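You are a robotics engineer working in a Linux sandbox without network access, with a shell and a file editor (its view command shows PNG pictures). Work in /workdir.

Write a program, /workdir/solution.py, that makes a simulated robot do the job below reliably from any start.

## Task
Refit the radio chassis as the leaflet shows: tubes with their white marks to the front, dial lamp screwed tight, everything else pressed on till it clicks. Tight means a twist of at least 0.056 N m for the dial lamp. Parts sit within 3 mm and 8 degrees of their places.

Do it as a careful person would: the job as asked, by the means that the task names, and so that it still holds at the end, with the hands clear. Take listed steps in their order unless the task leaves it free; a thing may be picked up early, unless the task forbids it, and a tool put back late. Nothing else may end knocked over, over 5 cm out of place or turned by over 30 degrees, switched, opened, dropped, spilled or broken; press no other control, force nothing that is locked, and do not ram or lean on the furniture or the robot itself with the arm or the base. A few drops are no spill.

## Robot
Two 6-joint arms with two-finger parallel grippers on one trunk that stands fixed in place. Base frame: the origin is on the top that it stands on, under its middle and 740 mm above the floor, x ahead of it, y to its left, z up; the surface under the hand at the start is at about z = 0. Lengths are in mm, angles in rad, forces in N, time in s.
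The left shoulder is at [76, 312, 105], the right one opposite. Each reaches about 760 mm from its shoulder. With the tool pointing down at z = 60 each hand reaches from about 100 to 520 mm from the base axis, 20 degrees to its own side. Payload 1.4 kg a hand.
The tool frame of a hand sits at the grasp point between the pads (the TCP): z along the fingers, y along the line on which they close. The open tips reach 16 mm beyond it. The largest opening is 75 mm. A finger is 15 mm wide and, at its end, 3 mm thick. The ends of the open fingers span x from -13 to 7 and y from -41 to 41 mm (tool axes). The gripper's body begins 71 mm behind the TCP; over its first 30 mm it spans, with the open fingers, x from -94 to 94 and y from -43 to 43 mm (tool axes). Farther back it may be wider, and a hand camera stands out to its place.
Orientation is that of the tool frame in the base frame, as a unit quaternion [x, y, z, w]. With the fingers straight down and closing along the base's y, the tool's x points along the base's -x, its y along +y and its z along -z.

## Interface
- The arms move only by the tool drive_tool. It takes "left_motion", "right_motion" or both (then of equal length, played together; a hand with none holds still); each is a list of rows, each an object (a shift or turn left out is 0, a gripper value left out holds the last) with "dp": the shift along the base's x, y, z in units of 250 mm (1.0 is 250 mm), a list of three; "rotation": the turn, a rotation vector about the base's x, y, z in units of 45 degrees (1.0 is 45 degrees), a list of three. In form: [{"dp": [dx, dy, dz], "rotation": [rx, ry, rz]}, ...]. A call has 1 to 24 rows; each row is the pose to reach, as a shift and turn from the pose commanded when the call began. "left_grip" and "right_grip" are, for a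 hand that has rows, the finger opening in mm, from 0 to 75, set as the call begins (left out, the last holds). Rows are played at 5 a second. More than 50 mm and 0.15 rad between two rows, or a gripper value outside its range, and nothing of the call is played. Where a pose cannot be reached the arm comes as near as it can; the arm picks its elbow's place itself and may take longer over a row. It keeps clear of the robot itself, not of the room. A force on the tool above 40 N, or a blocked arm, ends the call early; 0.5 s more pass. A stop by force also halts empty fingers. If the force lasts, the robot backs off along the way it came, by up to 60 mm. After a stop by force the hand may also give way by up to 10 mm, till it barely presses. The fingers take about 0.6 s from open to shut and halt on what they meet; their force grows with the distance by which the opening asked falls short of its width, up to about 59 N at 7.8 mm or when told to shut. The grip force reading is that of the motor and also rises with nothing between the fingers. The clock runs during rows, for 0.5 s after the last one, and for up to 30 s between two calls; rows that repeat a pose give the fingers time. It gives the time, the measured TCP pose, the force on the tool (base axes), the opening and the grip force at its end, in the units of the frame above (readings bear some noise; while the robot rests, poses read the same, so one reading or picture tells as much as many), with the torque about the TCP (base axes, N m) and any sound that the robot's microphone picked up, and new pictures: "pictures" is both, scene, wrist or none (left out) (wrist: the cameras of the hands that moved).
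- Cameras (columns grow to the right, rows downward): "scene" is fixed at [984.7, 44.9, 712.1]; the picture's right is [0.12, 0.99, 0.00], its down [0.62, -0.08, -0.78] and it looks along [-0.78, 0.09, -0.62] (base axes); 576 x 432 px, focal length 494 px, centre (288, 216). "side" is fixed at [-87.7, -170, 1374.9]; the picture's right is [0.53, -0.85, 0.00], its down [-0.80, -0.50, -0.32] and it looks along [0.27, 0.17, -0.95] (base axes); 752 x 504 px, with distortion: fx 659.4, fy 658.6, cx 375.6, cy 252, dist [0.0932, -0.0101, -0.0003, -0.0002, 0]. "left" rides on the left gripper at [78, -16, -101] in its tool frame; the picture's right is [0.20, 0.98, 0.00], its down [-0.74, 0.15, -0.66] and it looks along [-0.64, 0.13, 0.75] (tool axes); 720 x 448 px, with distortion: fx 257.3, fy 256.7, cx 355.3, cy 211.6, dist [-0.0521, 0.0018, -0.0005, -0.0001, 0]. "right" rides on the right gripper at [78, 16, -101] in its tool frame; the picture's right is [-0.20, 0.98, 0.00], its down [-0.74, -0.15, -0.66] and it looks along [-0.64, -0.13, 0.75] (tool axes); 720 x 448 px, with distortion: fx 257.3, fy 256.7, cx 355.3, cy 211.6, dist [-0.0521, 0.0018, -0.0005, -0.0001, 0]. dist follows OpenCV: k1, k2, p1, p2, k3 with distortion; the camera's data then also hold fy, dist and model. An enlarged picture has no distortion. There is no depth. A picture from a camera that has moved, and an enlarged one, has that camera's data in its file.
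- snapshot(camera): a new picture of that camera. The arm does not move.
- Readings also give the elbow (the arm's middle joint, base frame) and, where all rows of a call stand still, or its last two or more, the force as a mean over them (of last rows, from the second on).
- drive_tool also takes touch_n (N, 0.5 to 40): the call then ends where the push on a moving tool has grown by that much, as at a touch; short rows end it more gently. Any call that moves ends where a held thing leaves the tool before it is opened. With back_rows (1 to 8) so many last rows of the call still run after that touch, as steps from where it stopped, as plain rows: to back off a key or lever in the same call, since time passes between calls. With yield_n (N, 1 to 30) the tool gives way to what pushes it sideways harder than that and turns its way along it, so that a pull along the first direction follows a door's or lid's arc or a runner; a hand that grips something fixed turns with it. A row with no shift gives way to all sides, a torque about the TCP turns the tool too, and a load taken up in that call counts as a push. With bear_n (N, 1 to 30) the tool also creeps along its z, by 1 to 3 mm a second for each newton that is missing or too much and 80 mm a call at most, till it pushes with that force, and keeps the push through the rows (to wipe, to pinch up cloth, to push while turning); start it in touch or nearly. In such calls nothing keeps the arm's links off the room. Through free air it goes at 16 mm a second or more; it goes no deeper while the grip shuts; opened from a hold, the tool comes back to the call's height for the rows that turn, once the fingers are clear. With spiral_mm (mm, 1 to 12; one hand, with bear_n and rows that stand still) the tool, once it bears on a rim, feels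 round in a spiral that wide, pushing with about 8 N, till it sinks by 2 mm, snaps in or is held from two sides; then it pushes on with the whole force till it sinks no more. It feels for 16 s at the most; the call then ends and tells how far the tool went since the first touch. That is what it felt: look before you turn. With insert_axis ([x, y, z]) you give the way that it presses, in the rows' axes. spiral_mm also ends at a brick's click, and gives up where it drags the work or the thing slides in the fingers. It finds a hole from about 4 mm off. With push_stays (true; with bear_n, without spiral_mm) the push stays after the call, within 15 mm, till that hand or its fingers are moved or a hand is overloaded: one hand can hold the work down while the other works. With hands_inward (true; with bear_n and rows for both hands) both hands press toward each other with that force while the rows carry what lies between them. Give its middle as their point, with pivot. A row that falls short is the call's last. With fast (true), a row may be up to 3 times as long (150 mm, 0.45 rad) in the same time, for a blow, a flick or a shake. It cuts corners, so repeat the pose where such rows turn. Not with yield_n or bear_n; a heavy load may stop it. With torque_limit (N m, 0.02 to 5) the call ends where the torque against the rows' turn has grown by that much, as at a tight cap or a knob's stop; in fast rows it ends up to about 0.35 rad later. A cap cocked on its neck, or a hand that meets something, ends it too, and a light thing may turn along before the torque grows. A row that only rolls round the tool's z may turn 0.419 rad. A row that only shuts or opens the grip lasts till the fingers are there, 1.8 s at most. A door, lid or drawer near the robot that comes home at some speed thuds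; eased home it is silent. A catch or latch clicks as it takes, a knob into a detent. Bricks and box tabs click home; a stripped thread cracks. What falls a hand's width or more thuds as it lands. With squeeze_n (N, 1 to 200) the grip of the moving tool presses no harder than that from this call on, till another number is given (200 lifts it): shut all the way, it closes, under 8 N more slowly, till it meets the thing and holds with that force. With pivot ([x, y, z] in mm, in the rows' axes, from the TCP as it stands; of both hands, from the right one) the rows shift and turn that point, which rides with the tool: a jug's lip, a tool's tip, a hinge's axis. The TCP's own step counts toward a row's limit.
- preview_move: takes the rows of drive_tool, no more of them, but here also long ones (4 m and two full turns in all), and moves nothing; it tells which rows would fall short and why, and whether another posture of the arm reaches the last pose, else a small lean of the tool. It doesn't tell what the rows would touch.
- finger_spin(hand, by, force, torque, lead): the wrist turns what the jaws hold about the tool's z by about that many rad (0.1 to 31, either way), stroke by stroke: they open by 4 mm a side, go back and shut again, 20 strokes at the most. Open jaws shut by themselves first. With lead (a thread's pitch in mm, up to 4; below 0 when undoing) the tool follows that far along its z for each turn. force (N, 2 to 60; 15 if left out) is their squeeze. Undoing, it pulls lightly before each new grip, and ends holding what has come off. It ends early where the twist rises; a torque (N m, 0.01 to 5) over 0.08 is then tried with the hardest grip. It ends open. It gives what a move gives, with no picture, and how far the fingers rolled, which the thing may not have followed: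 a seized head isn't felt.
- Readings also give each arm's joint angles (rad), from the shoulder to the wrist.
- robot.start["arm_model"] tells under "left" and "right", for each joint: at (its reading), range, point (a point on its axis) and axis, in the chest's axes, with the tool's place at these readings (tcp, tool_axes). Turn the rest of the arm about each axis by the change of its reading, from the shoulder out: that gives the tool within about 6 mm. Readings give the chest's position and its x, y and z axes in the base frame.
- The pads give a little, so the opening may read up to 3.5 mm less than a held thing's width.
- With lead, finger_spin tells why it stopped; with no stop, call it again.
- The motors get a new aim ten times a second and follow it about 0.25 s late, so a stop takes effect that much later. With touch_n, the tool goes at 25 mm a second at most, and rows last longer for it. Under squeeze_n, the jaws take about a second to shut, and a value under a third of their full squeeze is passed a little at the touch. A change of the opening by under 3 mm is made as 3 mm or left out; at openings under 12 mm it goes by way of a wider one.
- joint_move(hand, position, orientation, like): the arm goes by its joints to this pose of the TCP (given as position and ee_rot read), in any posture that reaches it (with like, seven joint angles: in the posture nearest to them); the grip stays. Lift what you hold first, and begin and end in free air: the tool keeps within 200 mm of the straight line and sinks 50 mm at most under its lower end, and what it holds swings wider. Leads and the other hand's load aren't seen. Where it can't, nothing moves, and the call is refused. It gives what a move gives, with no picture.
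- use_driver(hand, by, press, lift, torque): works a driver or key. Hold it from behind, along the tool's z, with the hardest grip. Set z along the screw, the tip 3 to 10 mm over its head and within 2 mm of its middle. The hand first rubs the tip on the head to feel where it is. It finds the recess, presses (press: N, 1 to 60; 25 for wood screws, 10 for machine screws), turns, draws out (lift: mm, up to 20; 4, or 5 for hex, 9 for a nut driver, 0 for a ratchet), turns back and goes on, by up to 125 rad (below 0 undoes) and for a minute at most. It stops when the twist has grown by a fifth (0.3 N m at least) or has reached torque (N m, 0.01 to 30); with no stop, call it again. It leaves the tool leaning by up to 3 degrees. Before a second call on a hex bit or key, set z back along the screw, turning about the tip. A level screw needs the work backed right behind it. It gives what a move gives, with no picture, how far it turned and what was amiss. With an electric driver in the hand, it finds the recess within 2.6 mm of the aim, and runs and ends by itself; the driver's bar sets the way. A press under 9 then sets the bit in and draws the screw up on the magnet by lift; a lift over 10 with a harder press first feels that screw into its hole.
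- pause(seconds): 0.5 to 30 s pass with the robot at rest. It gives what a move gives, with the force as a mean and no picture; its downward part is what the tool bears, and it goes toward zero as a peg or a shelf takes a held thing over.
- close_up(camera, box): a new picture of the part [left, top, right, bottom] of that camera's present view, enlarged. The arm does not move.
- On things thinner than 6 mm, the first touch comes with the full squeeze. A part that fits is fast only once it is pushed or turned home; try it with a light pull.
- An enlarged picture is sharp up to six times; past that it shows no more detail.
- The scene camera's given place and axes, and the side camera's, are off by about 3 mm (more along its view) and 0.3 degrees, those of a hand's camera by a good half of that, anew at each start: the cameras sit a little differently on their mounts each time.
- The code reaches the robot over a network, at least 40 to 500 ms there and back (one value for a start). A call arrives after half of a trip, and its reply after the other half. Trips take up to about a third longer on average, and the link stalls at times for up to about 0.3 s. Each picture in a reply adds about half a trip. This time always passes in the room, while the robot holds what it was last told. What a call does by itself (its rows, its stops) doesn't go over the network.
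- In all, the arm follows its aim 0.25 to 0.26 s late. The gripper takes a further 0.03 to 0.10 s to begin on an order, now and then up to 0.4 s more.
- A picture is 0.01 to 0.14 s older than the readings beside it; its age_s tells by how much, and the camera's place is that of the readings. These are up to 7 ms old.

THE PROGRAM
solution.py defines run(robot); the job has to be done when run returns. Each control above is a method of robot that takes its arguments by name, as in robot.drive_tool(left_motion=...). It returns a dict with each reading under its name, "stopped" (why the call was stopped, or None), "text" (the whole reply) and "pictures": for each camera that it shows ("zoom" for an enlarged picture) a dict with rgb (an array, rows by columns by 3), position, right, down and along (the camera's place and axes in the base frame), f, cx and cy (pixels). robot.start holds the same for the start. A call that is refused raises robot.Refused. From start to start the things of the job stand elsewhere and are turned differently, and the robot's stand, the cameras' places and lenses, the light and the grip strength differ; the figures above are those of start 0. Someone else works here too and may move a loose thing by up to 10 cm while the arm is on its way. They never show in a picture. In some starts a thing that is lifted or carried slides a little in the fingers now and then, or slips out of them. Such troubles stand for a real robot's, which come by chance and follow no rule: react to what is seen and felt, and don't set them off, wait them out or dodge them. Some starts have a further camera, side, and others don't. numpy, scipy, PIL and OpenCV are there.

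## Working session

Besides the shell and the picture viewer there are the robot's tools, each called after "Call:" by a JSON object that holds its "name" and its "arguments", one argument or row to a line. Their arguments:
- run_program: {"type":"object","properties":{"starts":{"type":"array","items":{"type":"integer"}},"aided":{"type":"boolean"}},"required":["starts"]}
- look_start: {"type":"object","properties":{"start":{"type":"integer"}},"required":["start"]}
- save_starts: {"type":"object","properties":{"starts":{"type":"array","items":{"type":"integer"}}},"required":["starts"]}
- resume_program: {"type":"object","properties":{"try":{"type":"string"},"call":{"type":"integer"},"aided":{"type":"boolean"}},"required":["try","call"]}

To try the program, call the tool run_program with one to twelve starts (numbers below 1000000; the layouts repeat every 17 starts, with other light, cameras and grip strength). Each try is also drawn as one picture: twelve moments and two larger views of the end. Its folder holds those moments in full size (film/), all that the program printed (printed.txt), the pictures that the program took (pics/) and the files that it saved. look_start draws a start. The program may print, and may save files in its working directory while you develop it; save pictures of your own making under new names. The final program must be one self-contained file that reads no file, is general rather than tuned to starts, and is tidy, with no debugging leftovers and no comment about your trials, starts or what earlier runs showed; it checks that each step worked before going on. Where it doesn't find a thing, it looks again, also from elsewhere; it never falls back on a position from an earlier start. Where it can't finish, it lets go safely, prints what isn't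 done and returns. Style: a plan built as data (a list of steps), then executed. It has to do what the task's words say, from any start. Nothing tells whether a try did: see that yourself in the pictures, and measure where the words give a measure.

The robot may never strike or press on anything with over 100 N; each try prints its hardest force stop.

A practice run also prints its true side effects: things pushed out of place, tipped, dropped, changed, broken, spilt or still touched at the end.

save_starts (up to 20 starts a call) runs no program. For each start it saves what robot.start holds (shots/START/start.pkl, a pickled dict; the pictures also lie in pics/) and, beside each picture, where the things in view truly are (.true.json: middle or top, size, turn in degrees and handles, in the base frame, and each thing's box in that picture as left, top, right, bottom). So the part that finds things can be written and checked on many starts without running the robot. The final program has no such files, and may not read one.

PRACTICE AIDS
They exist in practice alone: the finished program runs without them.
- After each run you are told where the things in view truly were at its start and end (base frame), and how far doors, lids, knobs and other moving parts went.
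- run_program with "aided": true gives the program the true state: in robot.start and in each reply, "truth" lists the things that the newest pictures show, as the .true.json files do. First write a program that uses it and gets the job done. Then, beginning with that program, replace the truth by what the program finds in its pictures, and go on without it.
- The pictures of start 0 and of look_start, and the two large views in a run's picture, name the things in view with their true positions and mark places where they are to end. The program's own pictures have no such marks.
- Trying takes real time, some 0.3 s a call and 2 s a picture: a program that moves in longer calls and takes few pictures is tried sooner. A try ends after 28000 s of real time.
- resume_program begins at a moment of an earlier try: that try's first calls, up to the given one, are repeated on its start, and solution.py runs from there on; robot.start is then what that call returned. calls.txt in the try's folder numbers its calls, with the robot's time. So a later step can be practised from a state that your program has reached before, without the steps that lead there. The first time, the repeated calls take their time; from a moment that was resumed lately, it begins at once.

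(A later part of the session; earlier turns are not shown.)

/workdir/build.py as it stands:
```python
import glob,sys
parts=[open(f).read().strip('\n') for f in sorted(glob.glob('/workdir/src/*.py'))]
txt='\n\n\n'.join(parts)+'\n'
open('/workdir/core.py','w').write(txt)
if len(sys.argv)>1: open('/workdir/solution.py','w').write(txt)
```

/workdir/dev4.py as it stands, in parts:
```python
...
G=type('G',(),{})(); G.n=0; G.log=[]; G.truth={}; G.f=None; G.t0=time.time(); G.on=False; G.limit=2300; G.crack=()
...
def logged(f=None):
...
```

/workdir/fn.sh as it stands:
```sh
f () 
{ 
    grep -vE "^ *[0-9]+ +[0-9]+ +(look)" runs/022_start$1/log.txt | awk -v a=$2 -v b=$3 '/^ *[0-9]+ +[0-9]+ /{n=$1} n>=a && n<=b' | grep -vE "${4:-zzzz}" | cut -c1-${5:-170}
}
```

```bash
cd /workdir; cat src/80_job.py src/90_plan.py src/75_scout.py
```

```text
# ---------------------------------------------------------------- handling the parts

KEY_IN_THE_WAY = 6.5  # a tube that stays higher above its seat has to be turned
WIGGLES = np.array([5, -5, 10, -10, 15, -15]) * DEG
AIMS = [(0, 0), (0, 0), (1.8, 0), (-1.8, 0), (0, 1.8), (0, -1.8)]  # beside a place, along and across the line of sight
LAMP_TWIST = 0.11  # N m beyond the wrist's own friction
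LIGHT_SQUEEZE, FIRM_SQUEEZE = 12, 28  # with either, the fingers slip on the tight lamp before its thread suffers
LAMP_THREAD = 1.6 / (2 * np.pi)  # mm for each rad


def squeezed(part, height, tool):
    """A part's pose once fingers that closed on it at this height have brought it between them and square."""
    held, across, axis = apply(part.pose, np.array([0, 0, height])), tool[:3, 1], part.pose[:3, 2]
    aside, skew = (origin(tool) - held) @ across, across @ axis
    step = np.r_[across * (aside - np.clip(aside, -2, 2)), np.cross(across, axis) * skew * (abs(skew) < 0.7)]
    return motion(step, held) @ part.pose


class Fitter:
    """Carries the parts to the chassis and makes them fast."""

    def __init__(self, robot):
        self.link, self.world = Link(robot), World()
        self.arms, self.eyes = Arms(self.link, self.world), Eyes(self.link, self.world)
        self.scout = Scout(self.arms, self.eyes, self.world)
        self.carry, self.lost_at, self.secured = None, None, []

    def survey(self):
        self.scout.survey()

    def secure(self):
        """Take away from the board's edge what the least jolt might set rolling, the most tilted first."""
        if self.carry:
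            self.deliver()
        for part in sorted(self.world.loose(), key=lambda part: -abs(part.pose[2, 2])):
            if part in self.world.parts and part not in self.secured and self.world.may_roll_off(part):
                self.secured.append(part)
                self.scout.inspect(part)
                if part.inspected and self.world.may_roll_off(part):
                    self.take(part, self.plan(part, self.world.seat(part.kind, PLACES[part.kind][0]), due=False))
                    self.deliver()

    def fit(self, kind, place):
        """Bring a part of this kind to its place, setting it down and taking it anew where that is needed."""
        for _ in range(6):
            if not self.carry:
                self.pick(kind, self.world.seat(kind, place))
            if self.deliver():
                return
        raise Setback("no grasp fits its place")

    def pick(self, kind, seat):
        for _ in range(8):
            if not self.world.loose(kind) or self.lost_at is not None:
                self.scout.seek([], [kind], origin(seat) if self.lost_at is None else self.lost_at)
                self.lost_at = None
            if not self.world.loose(kind):
                break
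            carry, part = min(((self.plan(part, seat), part) for part in self.world.loose(kind)),
                              key=lambda option: option[0].cost)
            if part.inspected:
                return self.take(part, carry)
            self.scout.inspect(part)
        raise Setback(f"no {KINDS[kind].name} was found to take")

    def plan(self, part, seat, due=True):
        """A tube that has fallen over goes back to its rack first, where its mark can be read."""
        if part.spec.mark and not part.keyed and lean(part.pose) > 20 * DEG:
            seat = self.world.upright_rests(part)[0]
        carry = plan_carry(self.arms, self.world, part, seat, due)
        if carry.cost > RESCUE_COST + CARRY_COST:
            carry = min(carry, plan_rescue(self.arms, self.world, part, seat), key=lambda carry: carry.cost)
        return carry

    def roomy_opening(self, arm, part, tool, width):
        """The opening at which the fingers have the most room between the part and its neighbours."""
        q, bodies = arm.solve(tool)[0][None], self.world.bodies(part)
        return max(np.minimum(width + 2 * np.array([3.5, FINGER_GAP, 7, 10]), 75),
                   key=lambda opening: min(arm.clearance(q, bodies, opening)[0] + 2, (opening - width) / 2))

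    def reach(self, part, carry):
        """Bring the open fingers around the part."""
        arm, lift = carry.arm, lift_of(part, part.pose)
        opening = self.roomy_opening(arm, part, part.pose @ carry.grasp, carry.hold[2])
        self.arms.travel(arm, arm.solve(backed_off(part.pose @ carry.grasp, lift))[0], opening)
        arm.resync()
        self.eyes.check(part, self.eyes.look(arm))
        tool = part.pose @ carry.grasp
        arm.line(backed_off(tool, lift - 10), backed_off(tool, 1))
        self.close_in(part, carry, 2.5)

    def close_in(self, part, carry, tolerance):
        arm = carry.arm
        for _ in range(3):
            self.eyes.check(part, self.eyes.look(arm))
            if norm(origin(arm.tool) - origin(part.pose @ carry.grasp)) < tolerance:
                break
            arm.line(part.pose @ carry.grasp, pace=SLOW)

    def take(self, part, carry):
        if np.isinf(carry.cost):
            part.inspected = False
            raise Setback(f"no hand can get at the {part.spec.name}")
        arm, (height, _, width) = carry.arm, carry.hold
        for other in self.world.loose():
            other.inspected, other.inspections = False, 0
        self.world.failed_tools.append((arm, part.pose @ carry.grasp))
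        self.reach(part, carry)
        arm.grip(0, rows=2, squeeze_n=200)
        if not -6 < arm.opening - width < 4:
            raise Setback(f"the fingers did not close on the {part.spec.name}")
        view = self.eyes.look(arm)
        part.pose = squeezed(part, height, arm.tool)
        self.eyes.check(part, view)
        arm.grasp = arm.first_grasp = inverse(part.pose) @ arm.tool
        arm.load, part.views, self.carry = part, [], carry
        arm.rise(lift_of(part, part.pose))
        self.world.failed_tools.pop()

    def has_slid(self, arm):
        """Look at the held part in free air; a slip counts if a second view, from higher up, bears it out."""
        self.eyes.check_load(arm)
        grasp = self.eyes.better_grasp(arm)
        if grasp is None:
            return False
        arm.line(shift(z=14) @ arm.tool @ turn("z", 5 * DEG))
        self.eyes.check_load(arm)
        grasp = self.eyes.better_grasp(arm, grasp)
        if grasp is not None:
            arm.grasp = arm.first_grasp = grasp
            arm.load.pose, arm.load.views = arm.tool @ inverse(grasp), arm.load.views[:1]
        return True

    def deliver(self):
        """Bring the held part to the carry's goal and let go; tell whether that was its place on the chassis."""
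        arm, part = self.carry.arm, self.carry.arm.load
        for _ in range(3):
            carry = self.carry = replan_carry(self.arms, self.world, self.carry)
            self.arms.travel(arm, arm.solve(shift(z=lift_of(part, carry.goal)) @ carry.goal @ arm.grasp)[0])
            if not self.has_slid(arm):
                break
        arm.resync()
        self.carry = carry._replace(goal=None, final=False)
        self.world.failed_tools.append((arm, carry.goal @ arm.grasp))
        put = self.press_on if carry.final and part.kind != "lamp" else self.set_down
        x, y, _ = origin(carry.goal) - origin(arm.tool @ arm.model.camera_mount())
        asides = rotate(turn("z", np.arctan2(y, x)), stack(*np.transpose(AIMS), 0))
        if not any(put(arm, shift(*aside) @ carry.goal) for aside in asides):
            raise Setback(f"the {part.spec.name} did not go home")
        self.world.failed_tools.pop()
        arm.load, self.carry = None, None
        part.pose = carry.goal if carry.final else shift(*origin(part.pose)[:2] - origin(carry.goal)[:2]) @ carry.goal
        part.fitted = part.inspected = carry.final
        arm.grip(self.roomy_opening(arm, part, arm.tool, carry.hold[2]), rows=2)
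        arm.rise(lift_of(part, part.pose))
        if carry.final and not self.eyes.refit(part, [self.eyes.look(arm)], certainty(0.5, 0.5, 2, *[0.004] * 3)):
            self.doubt(part)
        return part.fitted

    def doubt(self, part):
        """Look at a fitted part from elsewhere; it counts as loose if it is not at its place."""
        place = part.middle
        self.scout.inspect(part)
        part.fitted = part in self.world.parts and norm(part.middle - place) < 7

    def hover(self, arm, goal, height, tolerance):
        """Hold the part just over this height, lined up so that it sinks onto its place."""
        for _ in range(3):
            arm.line(shift(z=height + 6 - origin(goal)[2]) @ goal @ arm.grasp)
            if not self.has_slid(arm):
                break
        path = jacobian(arm.q, arm.tip)[1]
        drift = path / path[2] * (height - origin(arm.load.pose)[2])
        arm.align(arm.tip, origin(goal) - drift, tolerance)

    def set_down(self, arm, goal):
        """Lower the held part onto the table or into a hole; tell whether it has got there."""
        x, y, z = origin(goal)
        rim = max(z, self.world.floor(np.array([x]), y)[0]) if lean(goal) < 45 * DEG else z
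        into_hole = rim > z + 1
        self.hover(arm, goal, *((rim, 0.6) if into_hole else (rim + 3, 5)))
        arm.sink(arm.tip, rim - 2)
        arm.press(goal @ arm.grasp, 2)
        arm.relax()
        self.eyes.check_load(arm)
        return origin(arm.load.pose)[2] < (rim - 3.5 if into_hole else z + 14)

    def press_on(self, arm, goal):
        """Lower the held part onto its place and press it on; tell whether it has clicked home."""
        part, self.link.sounds = arm.load, ""
        for gate in part.spec.gates:
            if origin(part.pose)[2] > gate - 3 or gate == part.spec.gates[-1]:
                self.hover(arm, goal, gate, 0.6 if gate == part.spec.gates[-1] else 1.2)
        arm.sink(arm.tip, part.spec.gates[-1] - 4)
        try:
            self.push_home(arm, goal)
        except Setback:
            if not self.link.clicked:
                raise
        arm.relax()
        self.eyes.check_load(arm)
        return self.link.clicked and origin(part.pose)[2] < origin(goal)[2] + 4.5

    def push_home(self, arm, goal):
        """Press harder and harder until it clicks, but not while the part stands on the rim of its place."""
        def gap():
            return origin(part.pose)[2] - origin(goal)[2]

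        def push():
            arm.press(shift(z=max(gap() - 4, 0)) @ goal @ turn("z", twist) @ arm.grasp, force)

        part, twist = arm.load, 0
        for force in range(6, part.spec.push + 13, 6):
            if self.link.clicked:
                break
            push()
            if force == 12 and origin(part.pose)[2] > part.spec.gates[-1] - 1:
                break
            if force == 12 and part.keyed:
                for twist in WIGGLES[:(gap() > KEY_IN_THE_WAY) * len(WIGGLES)]:
                    push()
                    if gap() < KEY_IN_THE_WAY:
                        break

    def stroke(self, part, carry, angle, limit=np.inf):
        """Turn the hand clockwise about the part's axis, up to this twist, and back with open fingers."""
        arm, twists = carry.arm, []
        start, screw = arm.tool, (0, 0, -LAMP_THREAD, 0, 0, -1)
        for angles in np.linspace(0, angle, 12 * round(angle / (30 * DEG))).reshape(-1, 12):
            arm.follow([arm.joints(motion(np.outer(angles, screw), origin(part.pose)) @ start)], 0.8)
            twists.append(arm.read("ft_torque")[2])
            if twists[-1] > limit:
                break
        if arm.opening < carry.hold[2] + 5:
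            part.pose = shift(z=max(-LAMP_THREAD * angles[-1], part.spec.seat - origin(part.pose)[2])) @ part.pose
        arm.grip(carry.hold[2] + 20, rows=2)
        arm.follow([arm.joints(part.pose @ turn("z", np.linspace(-angles[-1], 0, 40)) @ carry.grasp)], FAST)
        self.close_in(part, carry, 1.5)
        return np.array(twists)

    def tighten(self, kind, place):
        """Run the lamp down in a light grip, then turn it in a firmer one until two strokes in a row find it tight."""
        for part in [part for part in self.world.parts if part.kind == kind and part.fitted and not part.inspected]:
            self.doubt(part)
        if self.carry or self.world.loose(kind) or self.world.missing(kind):
            self.fit(kind, place)
        part = next(part for part in self.world.parts if part.kind == kind)
        carry, angle = plan_twist(self.arms, self.world, part)
        self.world.failed_tools.append((carry.arm, part.pose @ carry.grasp))
        self.reach(part, carry)
        friction, squeeze, tight = self.stroke(part, carry, angle).mean(), LIGHT_SQUEEZE, []
        while tight[-2:] != [True, True]:
            if len(tight) * angle > 7 * 2 * np.pi:
                raise Setback(f"the {part.spec.name} does not get tight")
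            carry.arm.grip(0, rows=5, squeeze_n=squeeze)
            twists = self.stroke(part, carry, angle, friction + LAMP_TWIST) - friction
            tight.append(squeeze == FIRM_SQUEEZE and twists[-1] > LAMP_TWIST)
            if twists.mean() > LAMP_TWIST / 3 or len(tight) * angle > 3.5 * 2 * np.pi:
                squeeze = FIRM_SQUEEZE
        self.world.failed_tools.pop()
        carry.arm.rise(lift_of(part, part.pose))

    def recover(self):
        """Lift the working hand clear, with its part if it still has one."""
        for arm in self.arms:
            if arm.load and arm.empty:
                self.world.parts.remove(arm.load)
                self.lost_at, arm.load, self.carry = arm.load.middle, None, None
            if not arm.parked:
                arm.aim = leading(arm.q, 0)
                arm.resync()
                if not arm.load:
                    arm.grip(min(arm.opening + 14, 75), rows=2)
                if origin(arm.tool)[2] < 170:
                    arm.rise(40)

    def put_away(self):
        """Set down at a free place what is still held."""
        if self.carry:
            self.carry = self.carry._replace(goal=None, final=False)
            self.deliver()

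    def withdraw(self):
        """Take both hands away; a part that has found no place is lowered onto what is under it."""
        if self.carry:
            arm, part = self.carry.arm, self.carry.arm.load
            with suppress(Setback):
                for _ in range(8):
                    gap = distance_to(self.world.bodies(part), apply(part.pose, part.shape.skin(8))).min()
                    arm.line(shift(z=-max(gap, 0)) @ arm.tool, pace=SLOW)
            arm.load, self.carry = None, None
            self.recover()
        self.arms.park()
# ---------------------------------------------------------------- the plan

Step = namedtuple("Step", "text action arguments")


def fitting(verb, kind):
    return [Step(f"{verb} {KINDS[kind].name} {number} of {KINDS[kind].count}", Fitter.fit, (kind, place))
            for number, place in enumerate(PLACES[kind], 1)]


PLAN = [
    Step("find the radio and its parts", Fitter.survey, ()),
    Step("take parts that could roll away off the board's edge", Fitter.secure, ()),
    Step("put the dial lamp into its holder", Fitter.fit, ("lamp", LAMP_HOLDER)),
    Step("screw the dial lamp tight", Fitter.tighten, ("lamp", LAMP_HOLDER)),
    *fitting("plug in", "black"),
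    *fitting("plug in", "small"),
    *fitting("plug in", "large"),
    *fitting("press on", "cover"),
    *fitting("press on", "shield"),
    *fitting("press on", "knob"),
]
CLOSING = [
    Step("put down what is still held", Fitter.put_away, ()),
    Step("take the hands clear", Fitter.withdraw, ()),
]
ATTEMPTS = 10


def succeeds(fitter, step):
    for _ in range(ATTEMPTS):
        try:
            step.action(fitter, *step.arguments)
            return True
        except Exception as setback:  # whatever it was, the hand must still let go safely in the end
            print(f"Setback in '{step.text}': {setback}.")
        with suppress(Setback):
            fitter.recover()
    return False


def run(robot):
    fitter, undone = Fitter(robot), list(PLAN)
    while undone and succeeds(fitter, undone[0]):
        undone.pop(0)
    undone += [step for step in CLOSING if not succeeds(fitter, step)]
    for step in undone:
        print(f"Not done: {step.text}.")
    if not undone:
        print("The radio is refitted.")
# ---------------------------------------------------------------- moving about and finding things

CEILING = Body(Shape().block((0, -900, 0), (900, 900, 125)), np.eye(4))  # no loose part stands higher
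BEHIND_BOARD = Shape().block((145, -900, 0), (600, 900, 270), slope=LEAFLET_SLOPE)  # where the leaflet may be
SURVEY = {"left": [(0, 100, 49), (0, -20, 49), (20, 330, 30), (-20, 300, 30), (-190, 150, 0), (170, 200, 0)],
          "right": [(0, -100, 49), (0, -150, 30), (0, -320, 9), (-170, -300, 0), (170, -330, 0), (-190, -80, 0),
                    (170, -60, 0)]}  # points of the board's frame


class Arms(list):
    """Both arms: one works while the other is parked."""

    def __init__(self, link, world):
        super().__init__(Arm(link, side) for side in SIDES)
        self.world = world

    def swing(self, arm, q, opening, unseen):
        bodies = [*self.world.bodies(arm.load), *unseen]
        self.world.failed_tools.append((arm, arm.model.tool(q)))
        arm.follow(plan_path(arm, bodies, q, opening or arm.opening), FAST, grip=opening)
        self.world.failed_tools.pop()

    def park(self, unseen=(), but=None):
        for arm in self:
            if arm is not but and not arm.parked:
                self.swing(arm, arm.rest, None, unseen)

    def travel(self, arm, q, opening=None, unseen=()):
        self.park(unseen, arm)
        self.swing(arm, q, opening, unseen)


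class Scout:
    """Finds the things on the table and keeps track of the loose parts."""

    def __init__(self, arms, eyes, world):
        self.arms, self.eyes, self.world = arms, eyes, world
        self.tried = []  # where it has looked in vain for what is missing

    def view_of(self, target, distance, way=(0, 0, -1), earlier=(), unseen=(), arms=None):
        """A list with a new view of the target; it is empty if no arm can get one."""
        options = [(*plan_viewpoint(arm, self.world, unseen, target, distance, way, earlier), arm)
                   for arm in arms or self.arms]
        _, q, arm = min(options, key=lambda option: option[0])
        if q is None:
            return []
        self.arms.travel(arm, q, 75, unseen)
        return [self.eyes.look(arm)]

    def find_radio(self):
        """Locate the board and the chassis from afar; return the view that shows them best."""
        def located(camera):
            view = self.eyes.picture(camera)
            return locate_radio(view, self.world), view, self.world.board.pose, self.world.chassis.pose

        self.arms.park([CEILING])
        found = [located(camera) for camera in self.eyes.link.robot.start["pictures"] if camera not in SIDES]
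        for arm in self.arms:
            if max(quality for quality, *_ in found) < POOR_FIT:
                self.arms.travel(arm, arm.rest * (-0.3, 1, 1, 1, 1, 1), unseen=[CEILING])
                found.append(located(arm.side))
        _, view, self.world.board.pose, self.world.chassis.pose = max(found, key=lambda result: result[0])
        return view

    def survey(self):
        """Find the radio, the leaflet and the parts."""
        world, views = self.world, []
        overview = self.find_radio()
        unseen = [CEILING, Body(BEHIND_BOARD, world.board.pose)]
        for arm in self.arms:
            arm.model.forget()
            for count, target in enumerate(np.array(SURVEY[arm.side], float), 1):
                views += self.view_of(apply(world.board.pose, target), 290, earlier=views, unseen=unseen, arms=[arm])
                if count in (2, len(SURVEY[arm.side])):
                    self.eyes.recalibrate(views)
            if len(arm.model.fixes) < 3:
                raise Setback("the radio was not found")
        world.leaflet.pose = locate([overview, *views], [world.leaflet.shape], world.board.pose @ shift(210),
                                    (110, 330, 0.4), 10)
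        settle([overview, *views], world.leaflet, world.radio)
        self.seek(views, KINDS, origin(world.board.pose))

    def seek(self, views, kinds, near):
        """Look around, beginning near this point, until no part of these kinds is missing."""
        for _ in range(12):
            search = Search(self.world, views)
            kinds = [kind for kind in kinds if search.find(kind, self.world.missing(kind))]
            if not kinds:
                return self.tried.clear()
            self.tried.append(search.worth_a_look(kinds, near, self.tried))
            views = views + self.view_of(self.tried[-1], 260, earlier=views, unseen=[CEILING])

    def inspect(self, part):
        """Look at a loose part from close by, and at whether its neighbours are still where they were."""
        if lean(part.pose) > 60 * DEG:
            bearings = heading(part.pose @ turn("y", -90 * DEG)) + np.array([0, 180]) * DEG
        elif part.spec.mark:
            bearings = heading(part.pose) + np.array([-20, 20]) * DEG
        else:
            bearings = np.array([-50, 50]) * DEG
        views = []
        for bearing in bearings + (0, 90, -90, 180)[part.inspections % 4] * DEG:
            way = np.cos(bearing), np.sin(bearing), -1 if part.spec.mark else -1.5
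            views += self.view_of(part.middle, 210, way, views)
        part.inspections += 1
        search = Search(self.world, views)
        lost = [other for other in self.world.loose() if other is not part and not search.confirms(other)]
        if not search.again(part):
            lost.append(part)
        elif part.spec.mark and lean(part.pose) < 20 * DEG:
            angle, sureness = read_mark(views, part, self.world.bodies(part))
            if sureness > 0.12:
                part.pose, part.keyed = part.pose @ turn("z", angle), True
            part.inspected = part.keyed
        else:
            part.inspected = True
        if lost:
            self.world.parts[:] = [other for other in self.world.parts if other not in lost]
            self.seek(views, {other.kind for other in lost}, lost[-1].middle)
```

```bash
cd /workdir; cp -r src src_ctx10a; cat > solution.py <<'E'
import sys,os; os.environ['OMP_NUM_THREADS']=os.environ['OPENBLAS_NUM_THREADS']='1'; sys.path.insert(0,'/workdir')
from dev4 import *
G.drops={18:[('black',0,60),('cover',0,1),('knob',0,50)],
19:[('small',0,70),('shield',0,60),('knob',1,1)],
23:[('large',0,80),('knob',2,60),('cover',1,70)],
26:[('lamp',0,50),('cover',1,50),('black',1,1)],
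31:[('lamp',0,1),('small',1,1),('shield',1,1)],
37:[('knob',0,90),('black',1,90),('shield',0,90)],
38:[('cover',0,40),('small',1,45),('knob',1,40)],
46:[('lamp',0,90),('large',0,1),('black',0,40)]}
G.limit=1300
run=logged(dropping)
E
cp solution.py dropsol.py; python3 build.py; python3 -c "import core"; sed -i 's/022_start/${B:-025}_start/' fn.sh; cat fn.sh
```

```text
f () 
{ 
    grep -vE "^ *[0-9]+ +[0-9]+ +(look)" runs/${B:-025}_start$1/log.txt | awk -v a=$2 -v b=$3 '/^ *[0-9]+ +[0-9]+ /{n=$1} n>=a && n<=b' | grep -vE "${4:-zzzz}" | cut -c1-${5:-170}
}
```

Call:
{"name": "run_program", "arguments": {
  "starts": [18,19,23,26,31,37,38,46],
  "aided": true
}}

```text
start 18: the program ran to its end; ended at 541 s after 260 calls; force stops 0; side effects: none; picture: runs/025_start18/film.png
truly, at the start (base frame, mm): radio chassis middle [359.0, 128.0, 57.0], turned -89.0 degrees; large glass tube middle [418.0, 498.0, 67.0], turned -89.0 degrees; small glass tube middle [419.0, 433.0, 53.0], turned -69.0 degrees; small glass tube middle [420.0, 368.0, 53.0], turned -104.0 degrees; black metal tube middle [343.0, 497.0, 44.0], turned -114.0 degrees; black metal tube middle [344.0, 432.0, 44.0], turned -79.0 degrees; silver tube shield middle [474.0, -249.0, 28.0], turned 48.0 degrees; silver tube shield middle [349.0, -280.0, 29.0], turned 52.0 degrees; copper coil cover middle [229.0, 16.0, 27.0], turned -76.0 degrees; copper coil cover middle [339.0, -117.0, 27.0], turned 103.0 degrees; cream knob middle [432.0, -181.0, 19.0], turned 109.0 degrees; cream knob middle [263.0, -214.0, 19.0], turned 42.0 degrees; cream knob middle [122.0, -188.0, 10.0], turned 159.0 degrees; dial lamp middle [269.0, 406.0, 33.0], turned -89.0 degrees; brown felt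 board middle [347.0, 127.0, 13.0], turned -89.0 degrees; radio leaflet middle [608.0, 92.0, 133.0], turned -88.0 degrees
truly, at the end (base frame, mm): radio chassis middle [359.0, 128.0, 57.0], turned -89.0 degrees; large glass tube middle [418.0, 498.0, 67.0], turned -89.0 degrees; small glass tube middle [419.0, 433.0, 53.0], turned -69.0 degrees; small glass tube middle [420.0, 368.0, 53.0], turned -104.0 degrees; black metal tube middle [343.0, 497.0, 44.0], turned -114.0 degrees; black metal tube middle [333.0, 267.0, 82.0], turned -89.0 degrees; silver tube shield middle [474.0, -249.0, 28.0], turned 48.0 degrees; silver tube shield middle [351.0, -278.0, 29.0], turned 50.0 degrees; copper coil cover middle [417.0, 84.0, 80.0], turned -136.0 degrees; copper coil cover middle [339.0, -117.0, 27.0], turned 103.0 degrees; cream knob middle [432.0, -181.0, 19.0], turned 109.0 degrees; cream knob middle [288.0, 192.0, 75.0], turned -92.0 degrees; cream knob middle [122.0, -188.0, 10.0], turned 159.0 degrees; dial lamp middle [269.0, 406.0, 33.0], turned -89.0 degrees; brown felt board middle [347.0, 127.0, 13.0], turned -89.0 degrees; radio leaflet middle [608.0, 92.0, 133.0], turned -88.0 degrees
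3 setbacks | black/60:True cover/1:True knob/50:True | real 938 cpu 88

start 19: the program ran to its end; ended at 671 s after 347 calls; force stops 0; side effects: none; picture: runs/025_start19/film.png
truly, at the start (base frame, mm): radio chassis middle [367.0, 138.0, 57.0], turned -91.0 degrees; large glass tube middle [439.0, 506.0, 67.0], turned -91.0 degrees; small glass tube middle [437.0, 441.0, 53.0], turned -71.0 degrees; small glass tube middle [436.0, 376.0, 53.0], turned -106.0 degrees; black metal tube middle [364.0, 508.0, 44.0], turned -116.0 degrees; black metal tube middle [362.0, 443.0, 44.0], turned -81.0 degrees; silver tube shield middle [375.0, -220.0, 29.0], turned 108.0 degrees; silver tube shield middle [450.0, -273.0, 28.0], turned 150.0 degrees; copper coil cover middle [425.0, -94.0, 27.0], turned 126.0 degrees; copper coil cover middle [225.0, -81.0, 27.0], turned 69.0 degrees; cream knob middle [273.0, -274.0, 19.0], turned 101.0 degrees; cream knob middle [170.0, -181.0, 10.0], turned 56.0 degrees; cream knob middle [237.0, -208.0, 19.0], turned 177.0 degrees; dial lamp middle [287.0, 420.0, 33.0], turned -91.0 degrees; brown felt board middle [355.0, 138.0, 13.0], turned -91.0 degrees; radio leaflet middle [618.0, 159.0, 133.0], turned -93.0 degrees
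truly, at the end (base frame, mm): radio chassis middle [367.0, 138.0, 57.0], turned -91.0 degrees; large glass tube middle [439.0, 506.0, 67.0], turned -91.0 degrees; small glass tube middle [355.0, 13.0, 91.0], turned -92.0 degrees; small glass tube middle [378.0, -110.0, 25.0], turned -144.0 degrees; black metal tube middle [364.0, 508.0, 44.0], turned -116.0 degrees; black metal tube middle [362.0, 443.0, 44.0], turned -81.0 degrees; silver tube shield middle [355.0, 13.0, 94.0], turned -32.0 degrees; silver tube shield middle [496.0, -45.0, 20.0], turned -3.0 degrees; copper coil cover middle [723.0, -291.0, 18.0], turned -11.0 degrees; copper coil cover middle [225.0, -81.0, 27.0], turned 69.0 degrees; cream knob middle [296.0, 135.0, 75.0], turned -178.0 degrees; cream knob middle [285.0, 174.0, 59.0], turned 36.0 degrees; cream knob middle [240.0, -218.0, 19.0], turned -178.0 degrees; dial lamp middle [287.0, 420.0, 33.0], turned -91.0 degrees; brown felt board middle [355.0, 138.0, 13.0], turned -91.0 degrees; radio leaflet middle [618.0, 159.0, 133.0], turned -93.0 degrees
5 setbacks | small/70:True shield/60:True knob/1:True | real 1195 cpu 120

start 23: the program ran to its end; ended at 1327 s after 275 calls; force stops 0; side effects: none; picture: runs/025_start23/film.png
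truly, at the start (base frame, mm): radio chassis middle [364.0, 84.0, 57.0], turned -89.0 degrees; large glass tube middle [421.0, 455.0, 67.0], turned -89.0 degrees; small glass tube middle [422.0, 390.0, 53.0], turned -69.0 degrees; small glass tube middle [423.0, 325.0, 53.0], turned -104.0 degrees; black metal tube middle [346.0, 453.0, 44.0], turned -114.0 degrees; black metal tube middle [347.0, 388.0, 44.0], turned -79.0 degrees; silver tube shield middle [239.0, -43.0, 28.0], turned 18.0 degrees; silver tube shield middle [354.0, -245.0, 29.0], turned -126.0 degrees; copper coil cover middle [500.0, -207.0, 24.0], turned 54.0 degrees; copper coil cover middle [285.0, -186.0, 27.0], turned -151.0 degrees; cream knob middle [403.0, -292.0, 19.0], turned 131.0 degrees; cream knob middle [234.0, -291.0, 19.0], turned -146.0 degrees; cream knob middle [239.0, -197.0, 19.0], turned 105.0 degrees; dial lamp middle [272.0, 362.0, 33.0], turned -89.0 degrees; brown felt board middle [352.0, 84.0, 13.0], turned -89.0 degrees; radio leaflet middle [615.0, 103.0, 133.0], turned -91.0 degrees
truly, at the end (base frame, mm): radio chassis middle [364.0, 84.0, 57.0], turned -89.0 degrees; large glass tube middle [521.0, 65.0, 49.0], turned -118.0 degrees; small glass tube middle [422.0, 390.0, 53.0], turned -69.0 degrees; small glass tube middle [423.0, 325.0, 53.0], turned -104.0 degrees; black metal tube middle [346.0, 453.0, 44.0], turned -114.0 degrees; black metal tube middle [347.0, 388.0, 44.0], turned -79.0 degrees; silver tube shield middle [239.0, -43.0, 28.0], turned 18.0 degrees; silver tube shield middle [354.0, -245.0, 29.0], turned -126.0 degrees; copper coil cover middle [500.0, -207.0, 24.0], turned 53.0 degrees; copper coil cover middle [285.0, -186.0,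 27.0], turned -151.0 degrees; cream knob middle [403.0, -292.0, 19.0], turned 131.0 degrees; cream knob middle [234.0, -291.0, 19.0], turned -146.0 degrees; cream knob middle [239.0, -197.0, 19.0], turned 105.0 degrees; dial lamp middle [272.0, 362.0, 33.0], turned -89.0 degrees
3 setbacks | dev4.DevStop: dev time limit | real 2087 cpu 685

start 26: the program ran to its end; ended at 604 s after 274 calls; force stops 0; side effects: none; picture: runs/025_start26/film.png
truly, at the start (base frame, mm): radio chassis middle [350.0, 102.0, 57.0], turned -90.0 degrees; large glass tube middle [411.0, 473.0, 67.0], turned -90.0 degrees; small glass tube middle [411.0, 408.0, 53.0], turned -70.0 degrees; small glass tube middle [412.0, 343.0, 53.0], turned -105.0 degrees; black metal tube middle [336.0, 472.0, 44.0], turned -115.0 degrees; black metal tube middle [336.0, 407.0, 44.0], turned -80.0 degrees; silver tube shield middle [211.0, 64.0, 29.0], turned -97.0 degrees; silver tube shield middle [457.0, -126.0, 29.0], turned 175.0 degrees; copper coil cover middle [403.0, -150.0, 27.0], turned 3.0 degrees; copper coil cover middle [418.0, -297.0, 27.0], turned 25.0 degrees; cream knob middle [286.0, -213.0, 19.0], turned 30.0 degrees; cream knob middle [254.0, -313.0, 19.0], turned 77.0 degrees; cream knob middle [202.0, -229.0, 17.0], turned 39.0 degrees; dial lamp middle [262.0, 382.0, 33.0], turned -90.0 degrees; brown felt board middle [338.0, 102.0, 13.0], turned -90.0 degrees
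truly, at the end (base frame, mm): radio chassis middle [350.0, 102.0, 57.0], turned -90.0 degrees; large glass tube middle [411.0, 473.0, 67.0], turned -90.0 degrees; small glass tube middle [411.0, 408.0, 53.0], turned -70.0 degrees; small glass tube middle [412.0, 343.0, 53.0], turned -105.0 degrees; black metal tube middle [408.0, 5.0, 82.0], turned -90.0 degrees; black metal tube middle [499.0, 5.0, 33.0], turned -98.0 degrees; silver tube shield middle [212.0, 63.0, 29.0], turned -45.0 degrees; silver tube shield middle [456.0, -126.0, 29.0], turned -175.0 degrees; copper coil cover middle [409.0, -49.0, 80.0], turned -88.0 degrees; copper coil cover middle [603.0, -147.0, 18.0], turned -124.0 degrees; cream knob middle [286.0, -213.0, 19.0], turned 30.0 degrees; cream knob middle [254.0, -313.0, 19.0], turned 77.0 degrees; cream knob middle [202.0, -229.0, 16.0], turned 38.0 degrees; dial lamp middle [338.0, 187.0, 80.0], turned 2.0 degrees; brown felt board middle [338.0, 102.0, 13.0], turned -90.0 degrees; radio leaflet middle [605.0, 183.0, 133.0], turned -93.0 degrees
4 setbacks | lamp/50:True cover/50:True black/1:True | real 1032 cpu 78

start 31: the program ran to its end; ended at 607 s after 282 calls; force stops 0; side effects: none; picture: runs/025_start31/film.png
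truly, at the start (base frame, mm): radio chassis middle [352.0, 180.0, 57.0], turned -90.0 degrees; large glass tube middle [415.0, 550.0, 67.0], turned -90.0 degrees; small glass tube middle [415.0, 485.0, 53.0], turned -70.0 degrees; small glass tube middle [415.0, 420.0, 53.0], turned -105.0 degrees; black metal tube middle [340.0, 550.0, 44.0], turned -115.0 degrees; black metal tube middle [340.0, 485.0, 44.0], turned -80.0 degrees; silver tube shield middle [375.0, -251.0, 27.0], turned -40.0 degrees; silver tube shield middle [300.0, -137.0, 29.0], turned 150.0 degrees; copper coil cover middle [398.0, -132.0, 27.0], turned 134.0 degrees; copper coil cover middle [455.0, -192.0, 27.0], turned 59.0 degrees; cream knob middle [211.0, 150.0, 19.0], turned -11.0 degrees; cream knob middle [131.0, -120.0, 10.0], turned 154.0 degrees; cream knob middle [265.0, -185.0, 19.0], turned -90.0 degrees; dial lamp middle [265.0, 460.0, 33.0], turned -90.0 degrees; brown felt board middle [340.0, 180.0, 13.0], turned -90.0 degrees; radio leaflet middle [611.0, 233.0, 133.0], turned -90.0 degrees
truly, at the end (base frame, mm): radio chassis middle [352.0, 180.0, 57.0], turned -90.0 degrees; large glass tube middle [415.0, 550.0, 67.0], turned -90.0 degrees; small glass tube middle [409.0, 192.0, 91.0], turned -90.0 degrees; small glass tube middle [500.0, 156.0, 16.0], turned 7.0 degrees; black metal tube middle [340.0, 550.0, 44.0], turned -115.0 degrees; black metal tube middle [340.0, 485.0, 44.0], turned -80.0 degrees; silver tube shield middle [410.0, 192.0, 94.0], turned -106.0 degrees; silver tube shield middle [300.0, -137.0, 29.0], turned 150.0 degrees; copper coil cover middle [398.0, -132.0, 27.0], turned 134.0 degrees; copper coil cover middle [455.0, -193.0,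 27.0], turned 58.0 degrees; cream knob middle [211.0, 150.0, 19.0], turned -11.0 degrees; cream knob middle [131.0, -120.0, 10.0], turned 154.0 degrees; cream knob middle [265.0, -185.0, 19.0], turned -90.0 degrees; dial lamp middle [336.0, 270.0, 79.0], turned 90.0 degrees; brown felt board middle [340.0, 180.0, 13.0], turned -90.0 degrees; radio leaflet middle [611.0, 233.0, 133.0], turned -90.0 degrees
7 setbacks | lamp/1:False small/1:True shield/1:True | real 1023 cpu 130

start 37: the program ran to its end; ended at 666 s after 328 calls; force stops 0; side effects: none; picture: runs/025_start37/film.png
truly, at the start (base frame, mm): radio chassis middle [352.0, 130.0, 57.0], turned -90.0 degrees; large glass tube middle [415.0, 500.0, 67.0], turned -90.0 degrees; small glass tube middle [415.0, 435.0, 53.0], turned -70.0 degrees; small glass tube middle [415.0, 370.0, 53.0], turned -105.0 degrees; black metal tube middle [340.0, 500.0, 44.0], turned -115.0 degrees; black metal tube middle [340.0, 435.0, 44.0], turned -80.0 degrees; silver tube shield middle [346.0, -98.0, 29.0], turned -1.0 degrees; silver tube shield middle [598.0, -127.0, 20.0], turned -177.0 degrees; copper coil cover middle [398.0, -268.0, 27.0], turned -45.0 degrees; copper coil cover middle [296.0, -213.0, 27.0], turned -39.0 degrees; cream knob middle [200.0, -98.0, 16.0], turned -153.0 degrees; cream knob middle [259.0, -278.0, 19.0], turned 46.0 degrees; cream knob middle [215.0, -200.0, 19.0], turned -133.0 degrees; dial lamp middle [265.0, 410.0, 33.0], turned -90.0 degrees; brown felt board middle [340.0, 130.0, 13.0], turned -90.0 degrees
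truly, at the end (base frame, mm): radio chassis middle [352.0, 130.0, 57.0], turned -90.0 degrees; large glass tube middle [415.0, 500.0, 67.0], turned -90.0 degrees; small glass tube middle [415.0, 435.0, 53.0], turned -70.0 degrees; small glass tube middle [415.0, 370.0, 53.0], turned -105.0 degrees; black metal tube middle [409.0, 32.0, 82.0], turned -90.0 degrees; black metal tube middle [-13.0, -122.0, 15.0], turned 145.0 degrees; silver tube shield middle [344.0, 5.0, 94.0], turned 131.0 degrees; silver tube shield middle [598.0, -127.0, 20.0], turned -177.0 degrees; copper coil cover middle [419.0, -263.0, 27.0], turned 15.0 degrees; copper coil cover middle [298.0, -211.0, 27.0], turned 42.0 degrees; cream knob middle [222.0, 109.0, 19.0], turned 160.0 degrees; cream knob middle [259.0, -278.0, 19.0], turned 46.0 degrees; cream knob middle [282.0, 195.0, 75.0], turned -150.0 degrees; dial lamp middle [265.0, 410.0, 33.0], turned -90.0 degrees; brown felt board middle [340.0, 130.0, 13.0], turned -90.0 degrees; radio leaflet middle [624.0, 169.0, 133.0], turned -92.0 degrees
4 setbacks | knob/90:True black/90:True shield/90:True | real 1088 cpu 117

start 38: the program ran to its end; ended at 1305 s after 798 calls; force stops 0; side effects: none; picture: runs/025_start38/film.png
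truly, at the start (base frame, mm): radio chassis middle [301.0, 131.0, 57.0], turned -90.0 degrees; large glass tube middle [365.0, 500.0, 67.0], turned -90.0 degrees; small glass tube middle [365.0, 435.0, 53.0], turned -70.0 degrees; small glass tube middle [365.0, 370.0, 53.0], turned -105.0 degrees; black metal tube middle [290.0, 500.0, 44.0], turned -115.0 degrees; black metal tube middle [290.0, 435.0, 44.0], turned -80.0 degrees; silver tube shield middle [428.0, -83.0, 27.0], turned 50.0 degrees; silver tube shield middle [346.0, -270.0, 29.0], turned -16.0 degrees; copper coil cover middle [421.0, -224.0, 27.0], turned 135.0 degrees; copper coil cover middle [358.0, -95.0, 27.0], turned 39.0 degrees; cream knob middle [190.0, -120.0, 19.0], turned 160.0 degrees; cream knob middle [186.0, -253.0, 19.0], turned 86.0 degrees; cream knob middle [78.0, -150.0, 10.0], turned 4.0 degrees; dial lamp middle [215.0, 410.0, 33.0], turned -90.0 degrees; brown felt board middle [290.0, 130.0, 13.0], turned -90.0 degrees
truly, at the end (base frame, mm): radio chassis middle [302.0, 128.0, 57.0], turned -90.0 degrees; large glass tube middle [365.0, 499.0, 67.0], turned -90.0 degrees; small glass tube middle [363.0, 367.0, 53.0], turned -89.0 degrees; small glass tube middle [333.0, 135.0, 70.0], turned 19.0 degrees; black metal tube middle [290.0, 499.0, 44.0], turned -115.0 degrees; black metal tube middle [290.0, 434.0, 44.0], turned -80.0 degrees; silver tube shield middle [431.0, -83.0, 27.0], turned 52.0 degrees; silver tube shield middle [346.0, -271.0, 29.0], turned -16.0 degrees; copper coil cover middle [346.0, 59.0, 73.0], turned 104.0 degrees; copper coil cover middle [284.0, -101.0, 40.0], turned -10.0 degrees; cream knob middle [190.0, -121.0, 19.0], turned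 160.0 degrees; cream knob middle [186.0, -254.0, 19.0], turned 86.0 degrees; cream knob middle [78.0, -150.0, 10.0], turned 4.0 degrees; dial lamp middle [215.0, 409.0, 33.0], turned -90.0 degrees; brown felt board middle [290.0, 129.0, 13.0], turned -90.0 degrees
8 setbacks | dev4.DevStop: dev time limit | real 2863 cpu 243

start 46: the program ran to its end; ended at 586 s after 269 calls; force stops 0; side effects: none; picture: runs/025_start46/film.png
truly, at the start (base frame, mm): radio chassis middle [302.0, 180.0, 57.0], turned -90.0 degrees; large glass tube middle [365.0, 550.0, 67.0], turned -90.0 degrees; small glass tube middle [365.0, 485.0, 53.0], turned -70.0 degrees; small glass tube middle [365.0, 420.0, 53.0], turned -105.0 degrees; black metal tube middle [290.0, 550.0, 44.0], turned -115.0 degrees; black metal tube middle [290.0, 485.0, 44.0], turned -80.0 degrees; silver tube shield middle [171.0, -33.0, 29.0], turned 146.0 degrees; silver tube shield middle [305.0, -215.0, 29.0], turned -77.0 degrees; copper coil cover middle [163.0, 53.0, 27.0], turned 17.0 degrees; copper coil cover middle [374.0, -86.0, 27.0], turned 23.0 degrees; cream knob middle [273.0, -44.0, 19.0], turned -127.0 degrees; cream knob middle [213.0, -212.0, 19.0], turned 170.0 degrees; cream knob middle [59.0, -142.0, 10.0], turned -119.0 degrees; dial lamp middle [215.0, 460.0, 33.0], turned -90.0 degrees; brown felt board middle [290.0, 180.0, 13.0], turned -90.0 degrees; radio leaflet middle [572.0, 110.0, 133.0], turned -90.0 degrees
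truly, at the end (base frame, mm): radio chassis middle [302.0, 180.0, 57.0], turned -90.0 degrees; large glass tube middle [455.0, 195.0, 21.0], turned 162.0 degrees; small glass tube middle [365.0, 485.0, 53.0], turned -70.0 degrees; small glass tube middle [365.0, 420.0, 53.0], turned -105.0 degrees; black metal tube middle [232.0, 336.0, 64.0], turned -60.0 degrees; black metal tube middle [278.0, 320.0, 82.0], turned -91.0 degrees; silver tube shield middle [171.0, -33.0, 29.0], turned 146.0 degrees; silver tube shield middle [305.0, -215.0, 29.0], turned -77.0 degrees; copper coil cover middle [163.0, 53.0, 27.0], turned 17.0 degrees; copper coil cover middle [374.0, -86.0, 27.0], turned 23.0 degrees; cream knob middle [273.0, -44.0, 19.0], turned -127.0 degrees; cream knob middle [213.0, -212.0, 19.0], turned 170.0 degrees; cream knob middle [59.0, -142.0, 10.0], turned -119.0 degrees; dial lamp middle [290.0, 265.0, 80.0], turned 151.0 degrees; brown felt board middle [290.0, 180.0, 13.0], turned -90.0 degrees; radio leaflet middle [572.0, 109.0, 133.0], turned -90.0 degrees
6 setbacks | lamp/90:True large/1:False black/40:True | real 995 cpu 119
```

```bash
cd /workdir; grep -l -E "leaves|left the|slipped|slid out|no longer" runs/0{19,20,21,22}_*/log.txt; grep -h -E "Setback in" runs/0{20,21,22}_*/log.txt | sed 's/.*: //' | sort | uniq -c | sort -rn
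```

```text
runs/021_start47/log.txt
runs/022_start51/log.txt
runs/022_start62/log.txt
runs/022_start65/log.txt
runs/022_start79/log.txt
      9 the coil cover did not go home.
      7 no hand can get at the dial lamp.
      6 the held thing left the tool; the commanded pose is now the measured one.
      4 a pose was out of reach.
      3 the coil cover is not where it was.
      2 there is no free path.
      1 the tube shield did not go home.
      1 the fingers did not close on the dial lamp.
      1 the dial lamp does not get tight.
```

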